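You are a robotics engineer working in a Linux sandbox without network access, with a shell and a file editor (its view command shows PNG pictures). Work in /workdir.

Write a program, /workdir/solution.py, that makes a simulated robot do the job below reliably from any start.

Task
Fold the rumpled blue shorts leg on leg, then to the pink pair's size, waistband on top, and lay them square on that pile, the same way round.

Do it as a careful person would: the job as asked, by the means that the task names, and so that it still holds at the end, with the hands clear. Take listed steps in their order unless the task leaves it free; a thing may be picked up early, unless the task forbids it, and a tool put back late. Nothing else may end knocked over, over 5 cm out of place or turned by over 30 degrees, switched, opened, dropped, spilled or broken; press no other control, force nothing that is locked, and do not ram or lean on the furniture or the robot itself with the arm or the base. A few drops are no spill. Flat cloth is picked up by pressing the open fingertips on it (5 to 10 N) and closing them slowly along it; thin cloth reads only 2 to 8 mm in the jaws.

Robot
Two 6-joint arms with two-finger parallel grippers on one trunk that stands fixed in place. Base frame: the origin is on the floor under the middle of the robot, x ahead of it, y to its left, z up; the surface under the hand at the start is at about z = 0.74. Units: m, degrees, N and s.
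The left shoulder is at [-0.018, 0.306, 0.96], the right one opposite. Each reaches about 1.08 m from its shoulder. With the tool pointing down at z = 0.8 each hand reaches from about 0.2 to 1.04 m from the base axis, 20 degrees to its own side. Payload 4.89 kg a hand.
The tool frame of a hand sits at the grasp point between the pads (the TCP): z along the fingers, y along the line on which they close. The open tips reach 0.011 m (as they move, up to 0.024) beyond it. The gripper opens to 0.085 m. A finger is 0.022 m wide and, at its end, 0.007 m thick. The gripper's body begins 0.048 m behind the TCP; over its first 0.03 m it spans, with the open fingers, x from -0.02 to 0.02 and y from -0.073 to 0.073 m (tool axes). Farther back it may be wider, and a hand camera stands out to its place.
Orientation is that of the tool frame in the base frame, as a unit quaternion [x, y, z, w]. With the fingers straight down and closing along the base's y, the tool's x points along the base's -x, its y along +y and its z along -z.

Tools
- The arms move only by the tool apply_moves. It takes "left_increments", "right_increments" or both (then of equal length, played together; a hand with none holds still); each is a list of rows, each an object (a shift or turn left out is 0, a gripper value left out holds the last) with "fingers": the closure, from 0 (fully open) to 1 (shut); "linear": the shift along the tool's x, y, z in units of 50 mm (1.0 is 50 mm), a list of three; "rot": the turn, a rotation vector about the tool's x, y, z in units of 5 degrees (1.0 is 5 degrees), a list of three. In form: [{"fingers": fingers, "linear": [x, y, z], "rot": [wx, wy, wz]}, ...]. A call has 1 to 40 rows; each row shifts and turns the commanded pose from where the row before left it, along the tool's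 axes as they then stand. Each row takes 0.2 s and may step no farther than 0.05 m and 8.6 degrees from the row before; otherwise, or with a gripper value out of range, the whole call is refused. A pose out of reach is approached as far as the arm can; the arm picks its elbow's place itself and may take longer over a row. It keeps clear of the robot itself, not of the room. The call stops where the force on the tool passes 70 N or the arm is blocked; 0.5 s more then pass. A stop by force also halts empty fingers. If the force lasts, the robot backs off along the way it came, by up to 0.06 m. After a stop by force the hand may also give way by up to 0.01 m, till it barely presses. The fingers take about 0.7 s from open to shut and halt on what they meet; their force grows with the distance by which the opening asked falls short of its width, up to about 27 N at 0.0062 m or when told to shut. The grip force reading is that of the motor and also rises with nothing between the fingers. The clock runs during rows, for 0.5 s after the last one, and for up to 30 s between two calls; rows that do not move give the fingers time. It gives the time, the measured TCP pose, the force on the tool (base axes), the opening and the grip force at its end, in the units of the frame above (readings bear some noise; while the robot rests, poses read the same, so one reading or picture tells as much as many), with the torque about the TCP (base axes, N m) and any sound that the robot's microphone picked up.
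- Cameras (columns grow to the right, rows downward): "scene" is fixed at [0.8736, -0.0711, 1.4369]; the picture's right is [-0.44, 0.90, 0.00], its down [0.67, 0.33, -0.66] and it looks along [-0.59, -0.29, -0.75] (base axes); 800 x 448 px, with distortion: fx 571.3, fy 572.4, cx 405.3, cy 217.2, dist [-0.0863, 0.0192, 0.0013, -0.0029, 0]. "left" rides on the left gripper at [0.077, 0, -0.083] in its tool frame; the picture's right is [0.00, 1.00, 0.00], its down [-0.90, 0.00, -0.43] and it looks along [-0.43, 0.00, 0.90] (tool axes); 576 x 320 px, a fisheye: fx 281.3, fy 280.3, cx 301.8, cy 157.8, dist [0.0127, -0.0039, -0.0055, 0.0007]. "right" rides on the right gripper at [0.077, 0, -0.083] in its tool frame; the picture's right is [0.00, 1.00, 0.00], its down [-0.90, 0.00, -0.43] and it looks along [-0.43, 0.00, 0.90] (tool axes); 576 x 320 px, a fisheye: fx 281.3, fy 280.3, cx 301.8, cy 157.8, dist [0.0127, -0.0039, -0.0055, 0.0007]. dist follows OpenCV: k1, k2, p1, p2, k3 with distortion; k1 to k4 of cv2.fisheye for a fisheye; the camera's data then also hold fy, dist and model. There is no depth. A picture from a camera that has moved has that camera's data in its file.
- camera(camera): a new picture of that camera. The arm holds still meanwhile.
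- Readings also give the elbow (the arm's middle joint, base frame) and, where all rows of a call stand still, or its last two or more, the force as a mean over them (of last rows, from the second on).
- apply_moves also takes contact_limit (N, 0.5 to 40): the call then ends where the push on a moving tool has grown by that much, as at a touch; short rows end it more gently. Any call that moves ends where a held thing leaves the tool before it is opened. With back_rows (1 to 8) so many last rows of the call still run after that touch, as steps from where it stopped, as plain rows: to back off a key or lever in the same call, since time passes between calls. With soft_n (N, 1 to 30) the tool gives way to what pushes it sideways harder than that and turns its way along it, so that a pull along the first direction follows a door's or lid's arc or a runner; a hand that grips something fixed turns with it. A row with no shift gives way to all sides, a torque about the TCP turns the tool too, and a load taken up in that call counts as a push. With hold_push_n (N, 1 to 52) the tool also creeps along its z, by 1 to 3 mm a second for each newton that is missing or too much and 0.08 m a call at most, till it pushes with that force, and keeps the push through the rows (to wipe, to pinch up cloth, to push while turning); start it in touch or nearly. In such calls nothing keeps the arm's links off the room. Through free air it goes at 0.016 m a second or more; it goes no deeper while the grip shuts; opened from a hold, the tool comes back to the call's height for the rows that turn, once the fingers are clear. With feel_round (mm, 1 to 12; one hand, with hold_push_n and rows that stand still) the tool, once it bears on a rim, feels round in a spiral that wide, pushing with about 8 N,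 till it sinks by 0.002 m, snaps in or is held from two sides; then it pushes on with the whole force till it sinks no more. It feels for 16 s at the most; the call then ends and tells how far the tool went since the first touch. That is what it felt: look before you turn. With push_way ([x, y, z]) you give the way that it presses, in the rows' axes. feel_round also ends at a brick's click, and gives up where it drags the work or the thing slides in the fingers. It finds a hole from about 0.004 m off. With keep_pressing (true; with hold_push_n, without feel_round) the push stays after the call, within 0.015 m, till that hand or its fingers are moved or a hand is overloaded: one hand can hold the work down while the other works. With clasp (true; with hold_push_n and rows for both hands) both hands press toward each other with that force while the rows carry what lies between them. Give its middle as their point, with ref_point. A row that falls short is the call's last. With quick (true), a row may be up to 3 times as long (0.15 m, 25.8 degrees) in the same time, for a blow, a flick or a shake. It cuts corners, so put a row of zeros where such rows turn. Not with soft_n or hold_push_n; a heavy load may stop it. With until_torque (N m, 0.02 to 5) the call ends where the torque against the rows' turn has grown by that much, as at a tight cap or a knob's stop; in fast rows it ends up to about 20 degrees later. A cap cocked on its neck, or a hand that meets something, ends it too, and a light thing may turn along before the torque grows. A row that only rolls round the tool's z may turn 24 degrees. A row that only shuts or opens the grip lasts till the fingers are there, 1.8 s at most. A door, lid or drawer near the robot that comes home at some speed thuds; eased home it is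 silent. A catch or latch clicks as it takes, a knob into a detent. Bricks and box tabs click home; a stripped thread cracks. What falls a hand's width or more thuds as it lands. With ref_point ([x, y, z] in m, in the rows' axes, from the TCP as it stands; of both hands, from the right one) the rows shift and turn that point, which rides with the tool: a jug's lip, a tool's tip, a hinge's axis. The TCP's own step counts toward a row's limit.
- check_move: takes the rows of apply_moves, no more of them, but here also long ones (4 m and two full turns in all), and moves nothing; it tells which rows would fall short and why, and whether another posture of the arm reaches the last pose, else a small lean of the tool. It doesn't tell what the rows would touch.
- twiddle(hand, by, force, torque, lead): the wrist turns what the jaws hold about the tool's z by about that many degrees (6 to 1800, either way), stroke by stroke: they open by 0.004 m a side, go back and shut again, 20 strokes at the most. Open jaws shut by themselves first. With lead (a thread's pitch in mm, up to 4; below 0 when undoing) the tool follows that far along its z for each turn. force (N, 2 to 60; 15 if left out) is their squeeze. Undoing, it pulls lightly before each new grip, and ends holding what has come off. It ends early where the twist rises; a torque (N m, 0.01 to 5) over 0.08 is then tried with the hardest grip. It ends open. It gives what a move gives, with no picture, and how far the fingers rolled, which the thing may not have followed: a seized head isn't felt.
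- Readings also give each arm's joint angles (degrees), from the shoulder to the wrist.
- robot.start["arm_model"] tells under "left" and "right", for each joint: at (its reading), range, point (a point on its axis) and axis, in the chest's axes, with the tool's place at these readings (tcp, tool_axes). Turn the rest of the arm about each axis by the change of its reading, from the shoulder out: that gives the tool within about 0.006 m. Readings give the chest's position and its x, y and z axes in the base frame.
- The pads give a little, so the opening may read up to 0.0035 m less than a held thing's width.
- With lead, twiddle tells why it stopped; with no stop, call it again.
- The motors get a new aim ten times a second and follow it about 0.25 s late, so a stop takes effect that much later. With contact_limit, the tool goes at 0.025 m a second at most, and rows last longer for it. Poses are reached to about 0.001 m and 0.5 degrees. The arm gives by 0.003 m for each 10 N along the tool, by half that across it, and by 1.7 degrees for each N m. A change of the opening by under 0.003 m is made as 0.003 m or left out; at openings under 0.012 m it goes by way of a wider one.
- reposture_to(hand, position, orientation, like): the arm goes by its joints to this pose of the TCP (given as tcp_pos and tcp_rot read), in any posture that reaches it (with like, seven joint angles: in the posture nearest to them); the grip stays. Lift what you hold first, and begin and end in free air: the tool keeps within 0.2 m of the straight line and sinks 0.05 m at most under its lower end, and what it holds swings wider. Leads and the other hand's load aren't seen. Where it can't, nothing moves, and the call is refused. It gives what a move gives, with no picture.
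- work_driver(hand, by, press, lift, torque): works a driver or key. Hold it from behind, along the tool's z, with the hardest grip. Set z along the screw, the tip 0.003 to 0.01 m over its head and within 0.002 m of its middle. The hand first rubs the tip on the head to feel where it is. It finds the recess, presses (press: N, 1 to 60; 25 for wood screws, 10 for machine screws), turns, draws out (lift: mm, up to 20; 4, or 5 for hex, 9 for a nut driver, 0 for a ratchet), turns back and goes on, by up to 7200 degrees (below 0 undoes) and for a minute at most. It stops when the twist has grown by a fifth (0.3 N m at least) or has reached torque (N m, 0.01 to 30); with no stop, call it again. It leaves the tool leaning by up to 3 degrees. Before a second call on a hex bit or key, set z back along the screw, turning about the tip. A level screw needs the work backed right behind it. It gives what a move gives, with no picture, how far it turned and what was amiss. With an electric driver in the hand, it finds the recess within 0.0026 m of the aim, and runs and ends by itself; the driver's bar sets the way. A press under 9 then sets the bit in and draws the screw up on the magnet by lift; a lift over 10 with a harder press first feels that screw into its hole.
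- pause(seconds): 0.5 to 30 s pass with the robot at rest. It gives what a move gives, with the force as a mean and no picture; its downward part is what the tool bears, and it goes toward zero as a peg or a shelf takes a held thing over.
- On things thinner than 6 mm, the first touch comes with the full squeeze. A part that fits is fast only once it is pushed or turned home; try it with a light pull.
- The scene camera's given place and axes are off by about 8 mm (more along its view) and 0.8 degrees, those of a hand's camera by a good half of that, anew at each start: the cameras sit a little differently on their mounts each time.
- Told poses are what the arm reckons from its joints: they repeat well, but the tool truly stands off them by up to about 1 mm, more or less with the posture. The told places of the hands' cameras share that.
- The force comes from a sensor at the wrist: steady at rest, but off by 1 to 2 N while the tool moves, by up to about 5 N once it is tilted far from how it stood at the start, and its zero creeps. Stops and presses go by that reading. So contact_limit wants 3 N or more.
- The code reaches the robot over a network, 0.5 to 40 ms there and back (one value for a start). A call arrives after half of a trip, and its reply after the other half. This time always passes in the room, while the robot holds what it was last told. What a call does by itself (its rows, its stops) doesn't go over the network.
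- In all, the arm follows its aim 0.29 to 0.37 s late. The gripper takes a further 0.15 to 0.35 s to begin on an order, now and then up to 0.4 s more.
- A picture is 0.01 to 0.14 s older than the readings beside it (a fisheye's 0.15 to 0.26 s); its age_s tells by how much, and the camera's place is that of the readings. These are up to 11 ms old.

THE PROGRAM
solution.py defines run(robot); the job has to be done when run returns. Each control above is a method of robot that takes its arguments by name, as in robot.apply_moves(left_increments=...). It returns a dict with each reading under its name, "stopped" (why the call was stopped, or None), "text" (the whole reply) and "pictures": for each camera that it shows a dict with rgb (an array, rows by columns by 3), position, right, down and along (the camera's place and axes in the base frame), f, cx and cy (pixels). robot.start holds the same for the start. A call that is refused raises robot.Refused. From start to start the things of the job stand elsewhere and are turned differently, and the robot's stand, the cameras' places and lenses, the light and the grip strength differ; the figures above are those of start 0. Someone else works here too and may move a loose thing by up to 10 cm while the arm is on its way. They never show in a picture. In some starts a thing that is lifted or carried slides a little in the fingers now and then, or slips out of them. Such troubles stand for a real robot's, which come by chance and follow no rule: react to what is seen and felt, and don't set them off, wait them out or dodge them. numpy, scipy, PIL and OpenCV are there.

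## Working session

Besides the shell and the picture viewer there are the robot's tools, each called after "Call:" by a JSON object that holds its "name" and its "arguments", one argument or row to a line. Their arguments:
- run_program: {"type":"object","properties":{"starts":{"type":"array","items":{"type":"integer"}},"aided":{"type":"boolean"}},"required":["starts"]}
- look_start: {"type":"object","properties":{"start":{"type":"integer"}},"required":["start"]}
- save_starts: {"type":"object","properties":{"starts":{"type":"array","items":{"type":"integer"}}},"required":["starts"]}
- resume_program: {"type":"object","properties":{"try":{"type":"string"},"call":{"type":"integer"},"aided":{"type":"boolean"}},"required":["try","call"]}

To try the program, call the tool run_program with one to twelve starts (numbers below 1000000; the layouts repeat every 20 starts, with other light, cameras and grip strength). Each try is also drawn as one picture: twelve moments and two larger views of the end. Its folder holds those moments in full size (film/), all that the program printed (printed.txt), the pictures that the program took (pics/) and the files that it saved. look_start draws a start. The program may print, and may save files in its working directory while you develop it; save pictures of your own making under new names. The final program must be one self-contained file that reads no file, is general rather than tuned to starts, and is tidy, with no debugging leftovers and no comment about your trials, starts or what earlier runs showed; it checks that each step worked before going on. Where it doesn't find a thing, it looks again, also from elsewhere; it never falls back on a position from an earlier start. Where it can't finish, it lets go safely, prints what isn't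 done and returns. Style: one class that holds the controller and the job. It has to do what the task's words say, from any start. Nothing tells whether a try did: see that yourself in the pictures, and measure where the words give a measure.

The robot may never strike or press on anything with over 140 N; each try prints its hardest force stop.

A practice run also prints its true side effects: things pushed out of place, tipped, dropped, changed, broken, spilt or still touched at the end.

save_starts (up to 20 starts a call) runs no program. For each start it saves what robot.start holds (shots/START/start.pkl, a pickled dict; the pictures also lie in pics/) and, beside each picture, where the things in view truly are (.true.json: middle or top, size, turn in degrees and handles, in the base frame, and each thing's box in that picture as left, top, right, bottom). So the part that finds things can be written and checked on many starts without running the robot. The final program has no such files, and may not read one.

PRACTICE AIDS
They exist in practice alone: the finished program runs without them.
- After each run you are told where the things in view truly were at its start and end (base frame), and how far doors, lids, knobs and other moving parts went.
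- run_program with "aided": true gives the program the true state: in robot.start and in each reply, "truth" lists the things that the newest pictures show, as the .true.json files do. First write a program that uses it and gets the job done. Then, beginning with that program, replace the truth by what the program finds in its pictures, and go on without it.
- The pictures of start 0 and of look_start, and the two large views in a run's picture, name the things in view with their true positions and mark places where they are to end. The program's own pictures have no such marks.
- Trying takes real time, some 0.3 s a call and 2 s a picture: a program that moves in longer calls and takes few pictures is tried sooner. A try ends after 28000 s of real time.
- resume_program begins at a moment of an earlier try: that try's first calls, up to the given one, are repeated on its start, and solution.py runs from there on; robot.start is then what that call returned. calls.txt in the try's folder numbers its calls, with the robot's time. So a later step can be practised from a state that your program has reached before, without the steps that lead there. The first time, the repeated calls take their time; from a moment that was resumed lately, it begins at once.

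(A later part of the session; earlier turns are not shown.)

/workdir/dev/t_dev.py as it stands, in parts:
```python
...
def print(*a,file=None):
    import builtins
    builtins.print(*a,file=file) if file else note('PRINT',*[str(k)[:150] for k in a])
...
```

View /workdir/dev/m2.png

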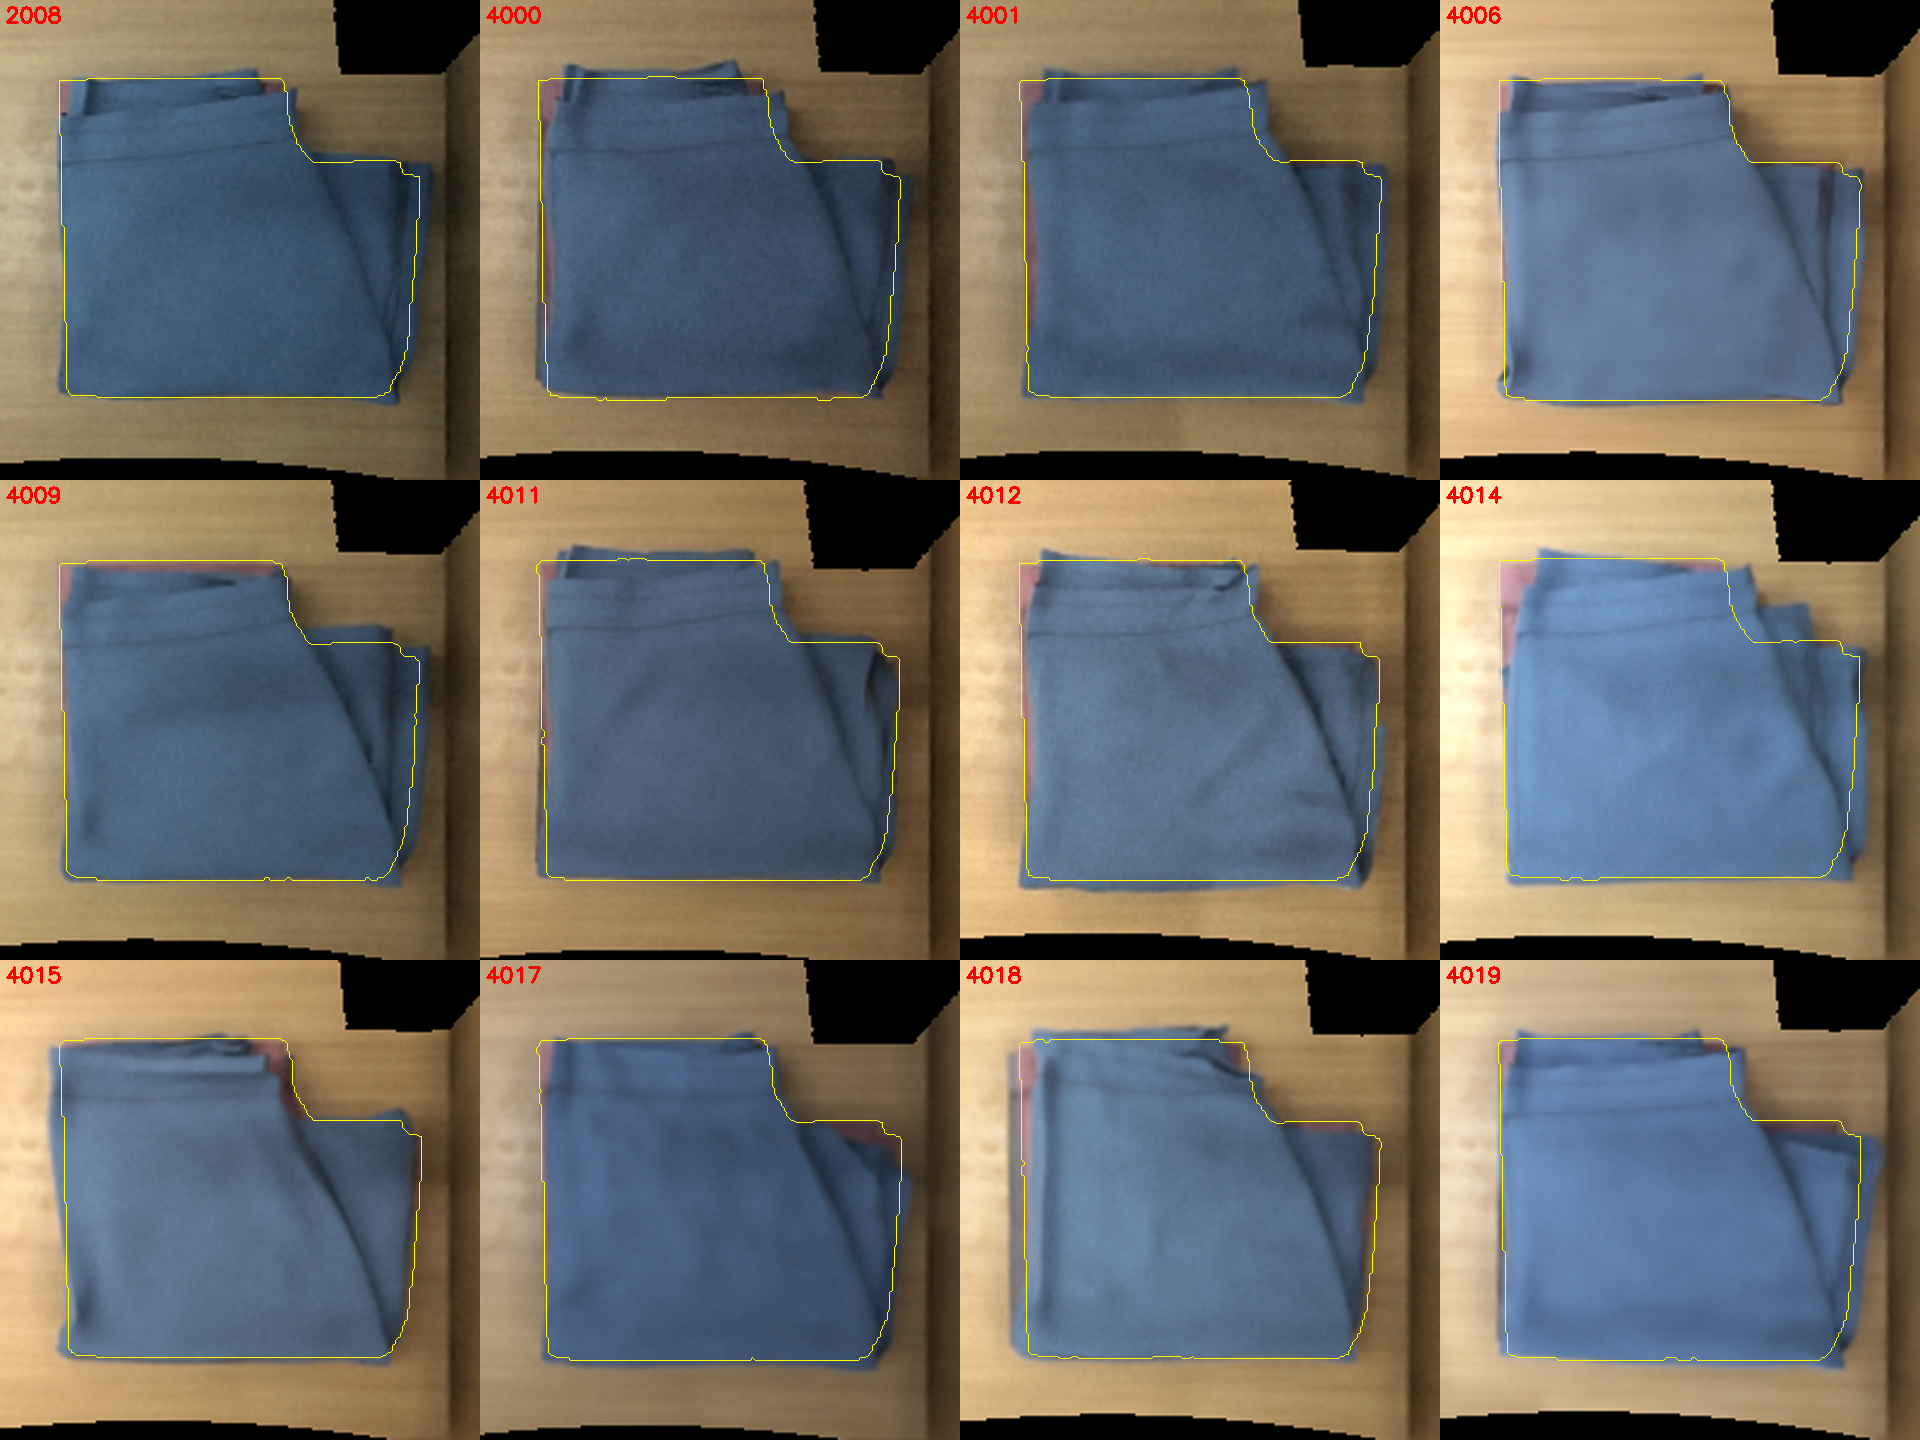

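View /workdir/dev/m3.png

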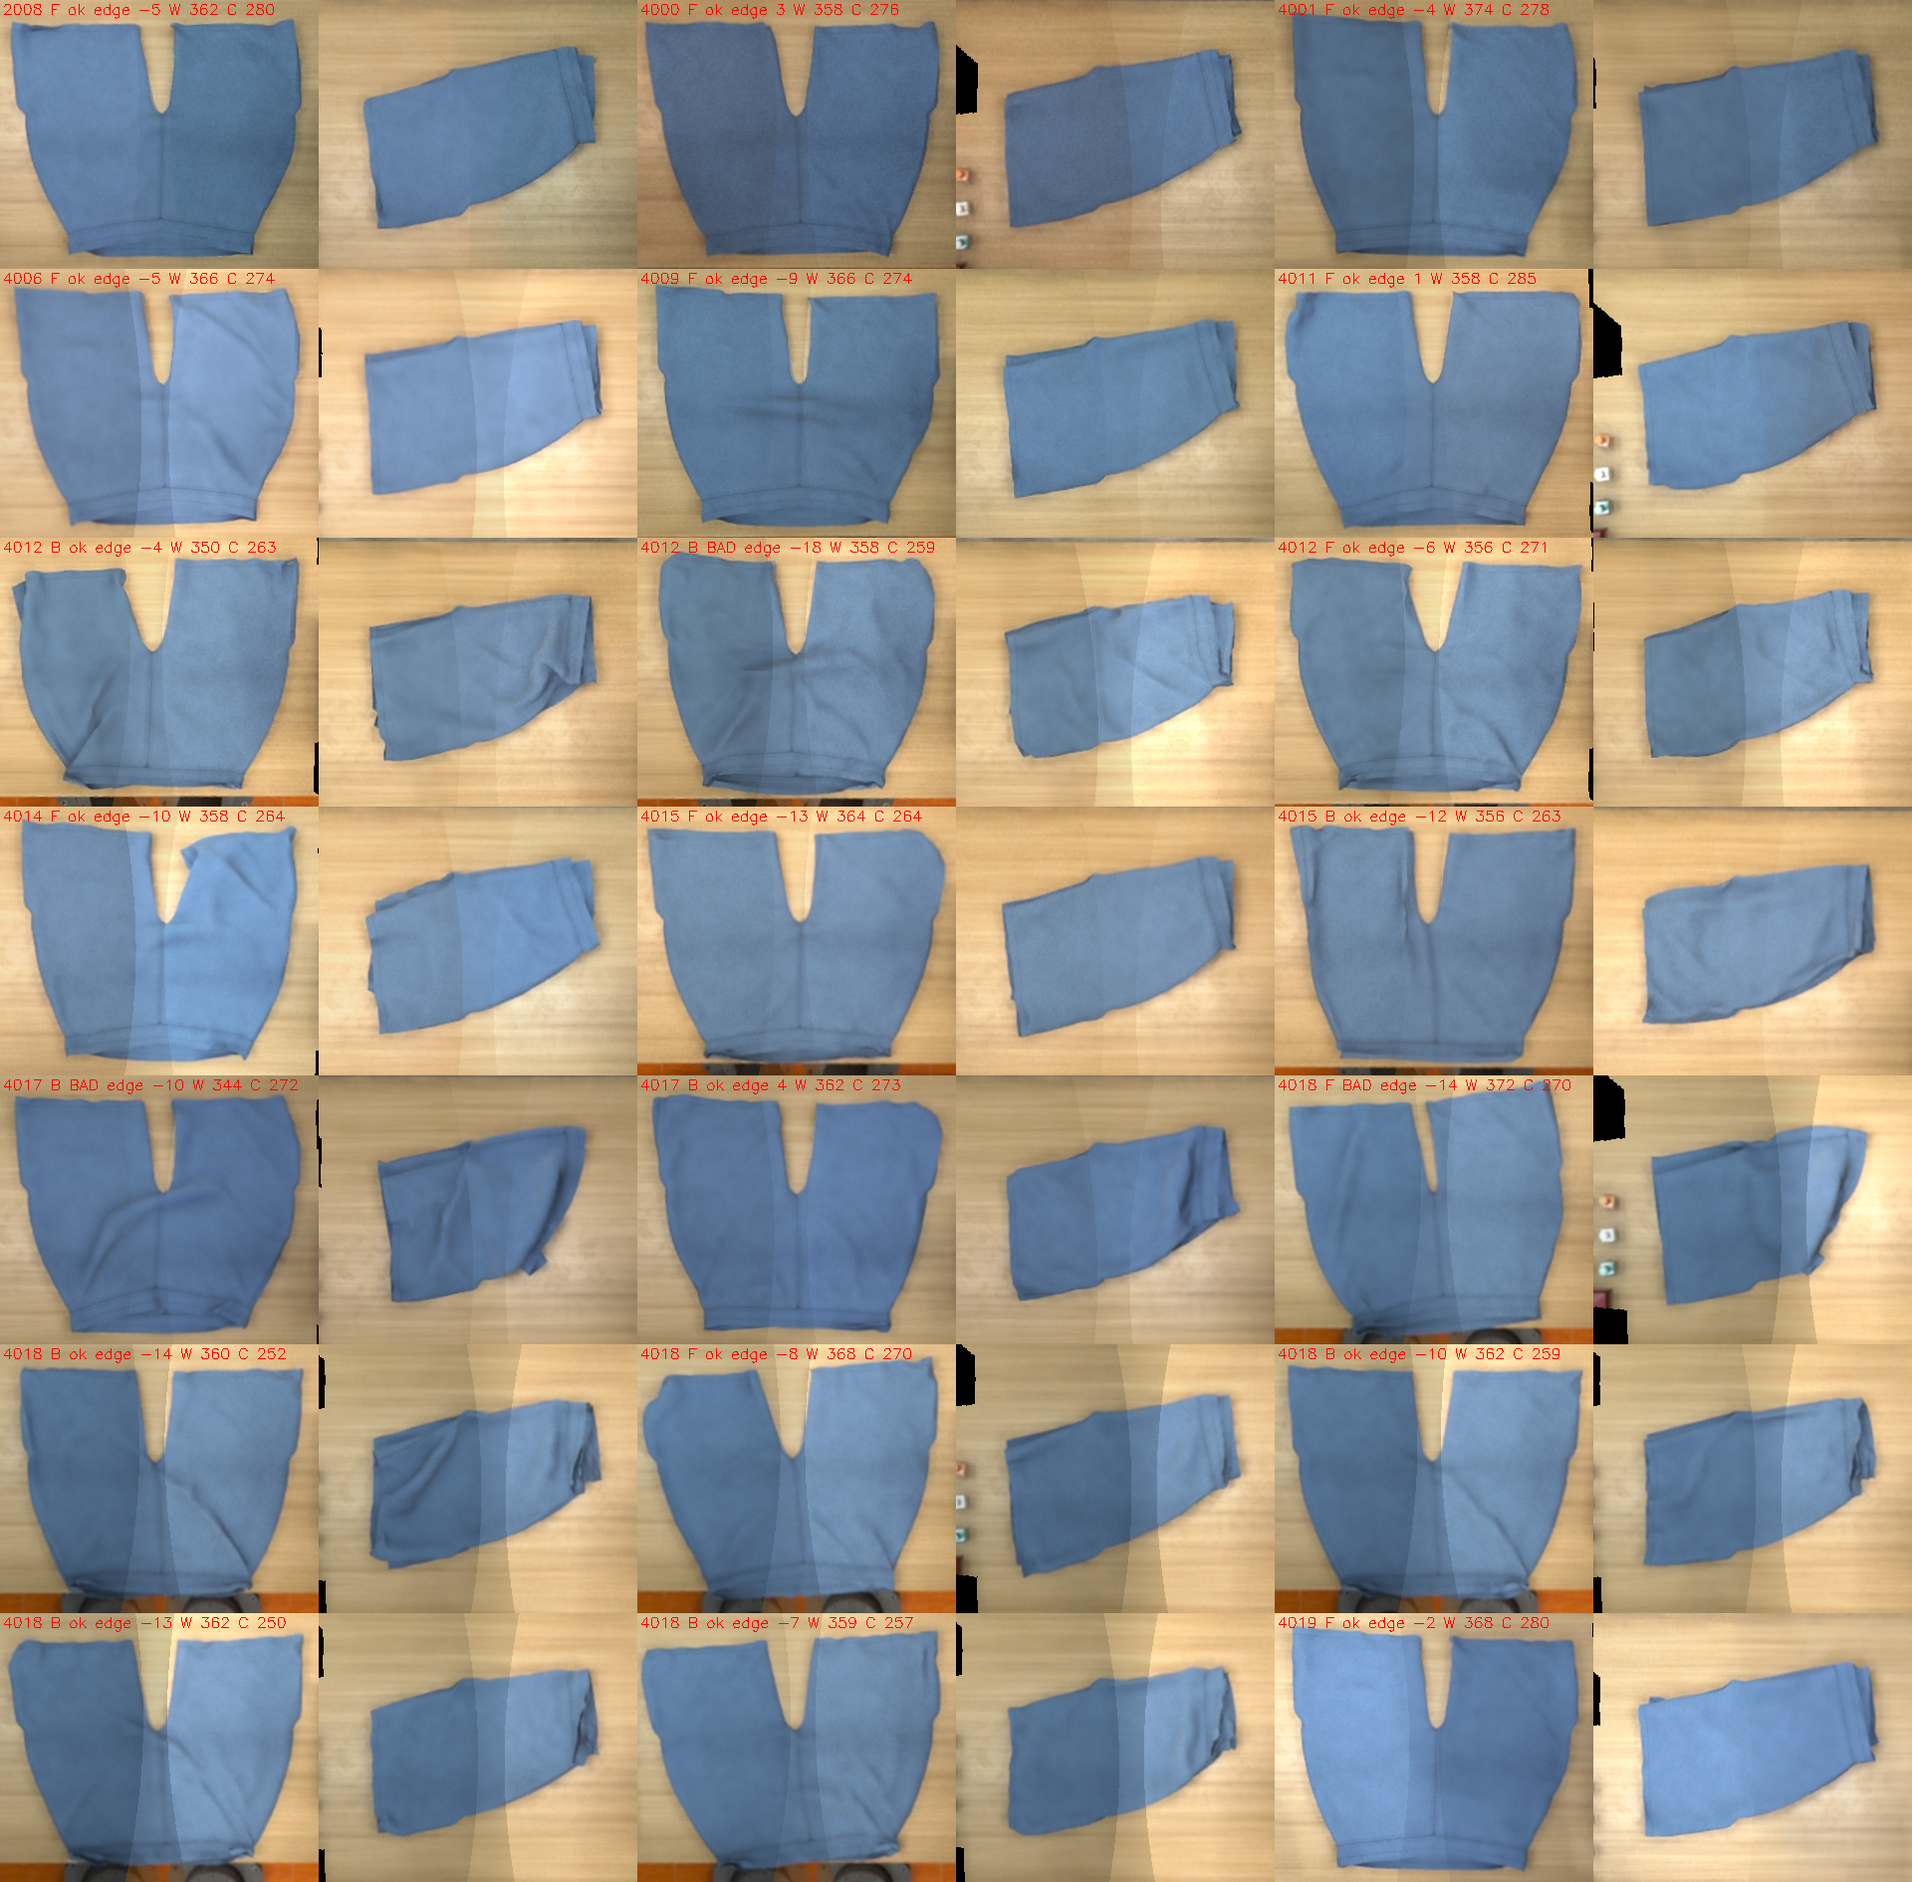

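View /workdir/dev/m1.png

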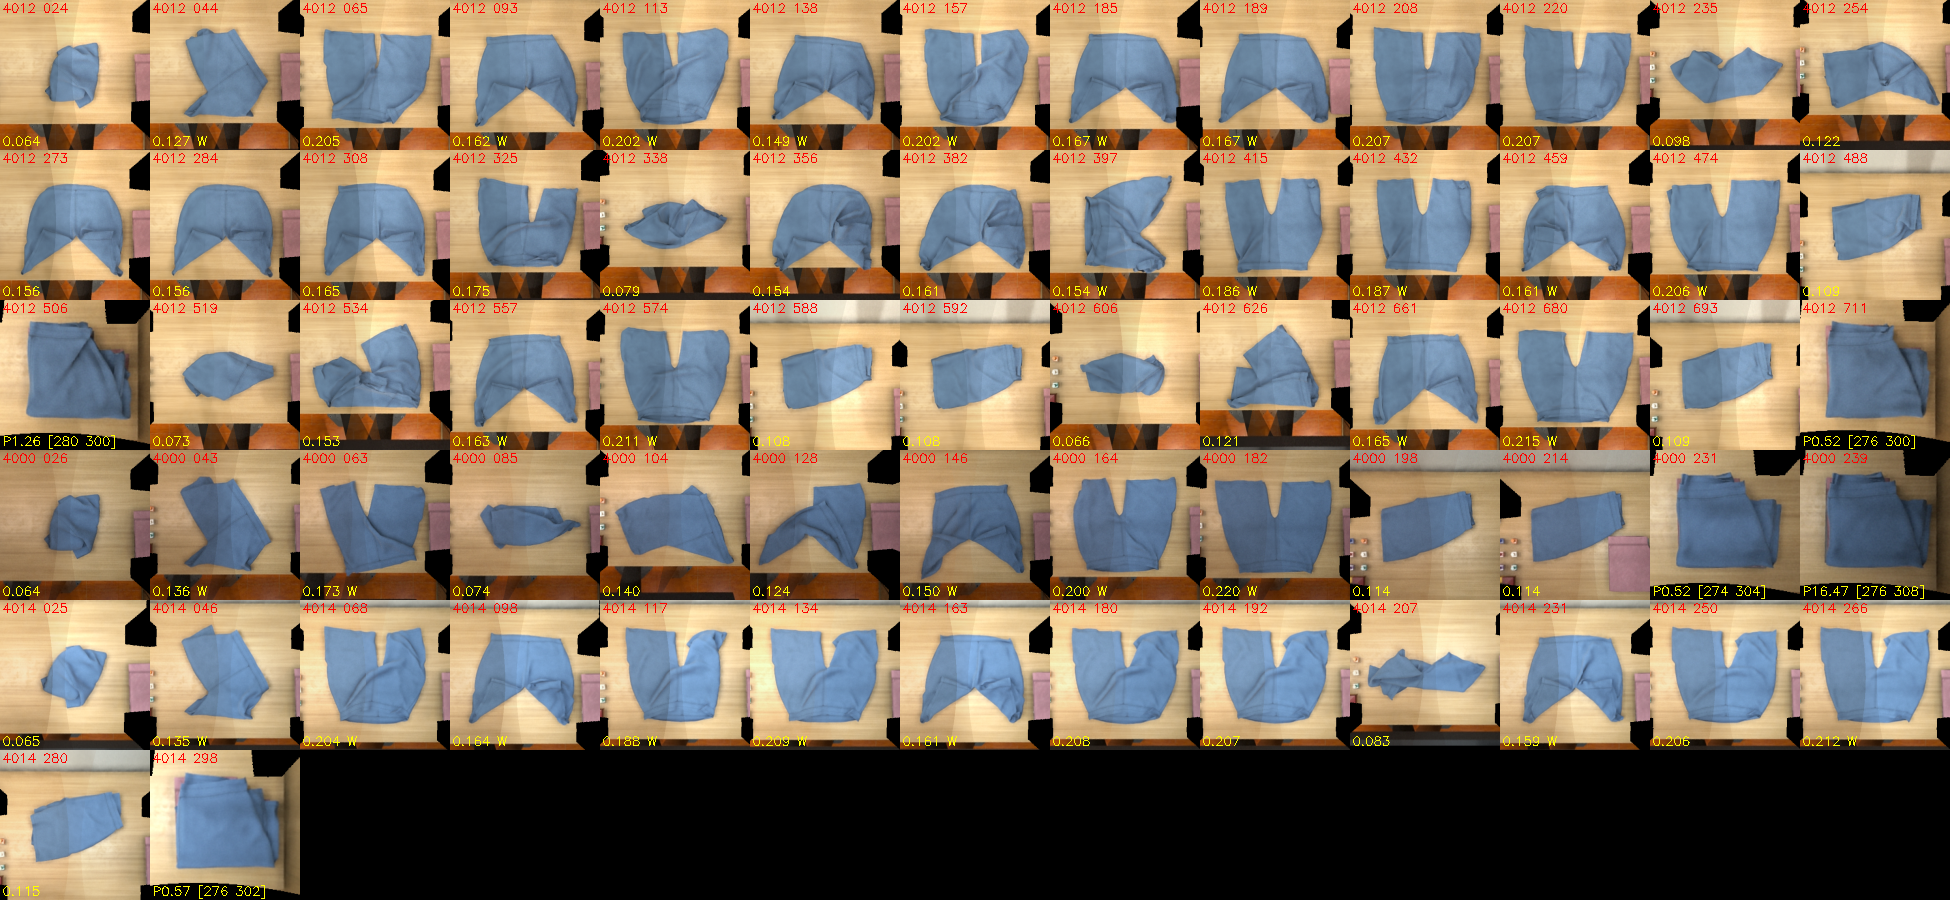

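```bash
cd /workdir && python3 - <<'E'
for s,want in (('4012',range(13,21)),('4000',range(6,9))):
    L=[l.split() for l in open(f'runs/047_start{s}/calls.txt')]
    G=[[]];t=0
    for l in L:
        if l[3]!='camera' and G[-1] and G[-1][-1].startswith('cam'): G.append([])
        G[-1].append('cam' if l[3]=='camera' else f"{l[0]}:{float(l[1])-t:.1f}"+(' '+' '.join(l[4:]) if l[4:] else ''));t=float(l[1])
    for i in want: print(s,i,G[i])
E
python3 -c "import ast;ast.parse(open('solution.py').read())" && grep -n "open(\|imwrite\|truth\|pickle\|print(" solution.py; grep -c "^class " solution.py
```

```text
4012 13 ['157:2.0', '158:1.0', 'cam', 'cam']
4012 14 ['161:5.1', '162:1.7', '163:1.4', '164:10.3', '165:1.4', '166:4.3', '167:0.8', '168:0.9', '169:0.9', '170:3.1', '171:0.9', '172:2.3', '173:1.3', '174:3.6', '175:1.0', 'cam', 'cam']
4012 15 ['178:4.1', '179:1.7', '180:1.6', '181:1.5', '182:4.2', '183:1.7', '184:1.2', '185:2.9', '186:1.0', 'cam', 'cam']
4012 16 ['189:3.9', '190:1.7', '191:1.6', '192:1.5', '193:4.6', '194:5.1', '195:5.1', '196:2.1', '197:1.3', '198:2.2', '199:1.1', 'cam', 'cam']
4012 17 ['202:3.1', '203:1.7', '204:1.4', '205:11.2', '206:4.4', '207:1.1', '208:0.9', '209:0.8', '210:0.9', '211:0.8', '212:0.9', '213:4.3', '214:1.7', '215:1.3', '216:2.6', '217:1.0', 'cam', 'cam']
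4012 18 ['220:3.9', '221:1.6', '222:1.5', '223:10.4', '224:1.4', '225:4.3', '226:0.8', '227:0.9', '228:0.9', '229:0.8', '230:5.1', '231:3.0', '232:1.3', '233:3.6', '234:1.0', 'cam', 'cam']
4012 19 ['237:4.6', '238:1.6', '239:1.5', '240:12.2', '241:2.2', '242:1.3', '243:3.1', '244:1.0', 'cam', 'cam']
4012 20 ['247:3.1', '248:1.7', '249:11.1', '250:4.2', '251:0.9', '252:0.8', '253:0.9', '254:0.8', '255:0.9', '256:0.9', '257:0.8', '258:0.9', '259:0.8', '260:0.9', '261:0.9', '262:0.8', '263:3.2', '264:3.1', '265:1.2', '266:1.7', '267:1.0', 'cam', 'cam']
4000 6 ['24:4.7', '25:1.6', '26:1.5', '27:5.0', '28:4.8', '29:0.8', '30:3.3', '31:1.4', '32:1.2', '33:3.8', '34:1.0', 'cam', 'cam']
4000 7 ['37:4.3', '38:1.7', '39:1.4', '40:9.9', '41:6.5', '42:0.8', '43:0.8', '44:3.2', '45:0.8', '46:2.0', '47:2.1', '48:3.7', '49:1.0', 'cam', 'cam']
4000 8 ['52:5.2', '53:1.7', '54:9.5', '55:1.4', '56:4.4', '57:0.9', '58:0.7', '59:1.9', '60:1.6', '61:2.9', '62:5.0', '63:1.5', '64:1.3', '65:2.7', '66:1.0', 'cam', 'cam']
935:                print("While letting go:", trouble)
946:                print("Setback:", trouble)
950:            print("Done: the blue shorts lie neatly folded on the pile.")
952:            print("Not done: the blue shorts do not lie neatly folded on the pile; they were last", self.done[-1])
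954:            print("Not done: the pile is not back in its place.")
2
```

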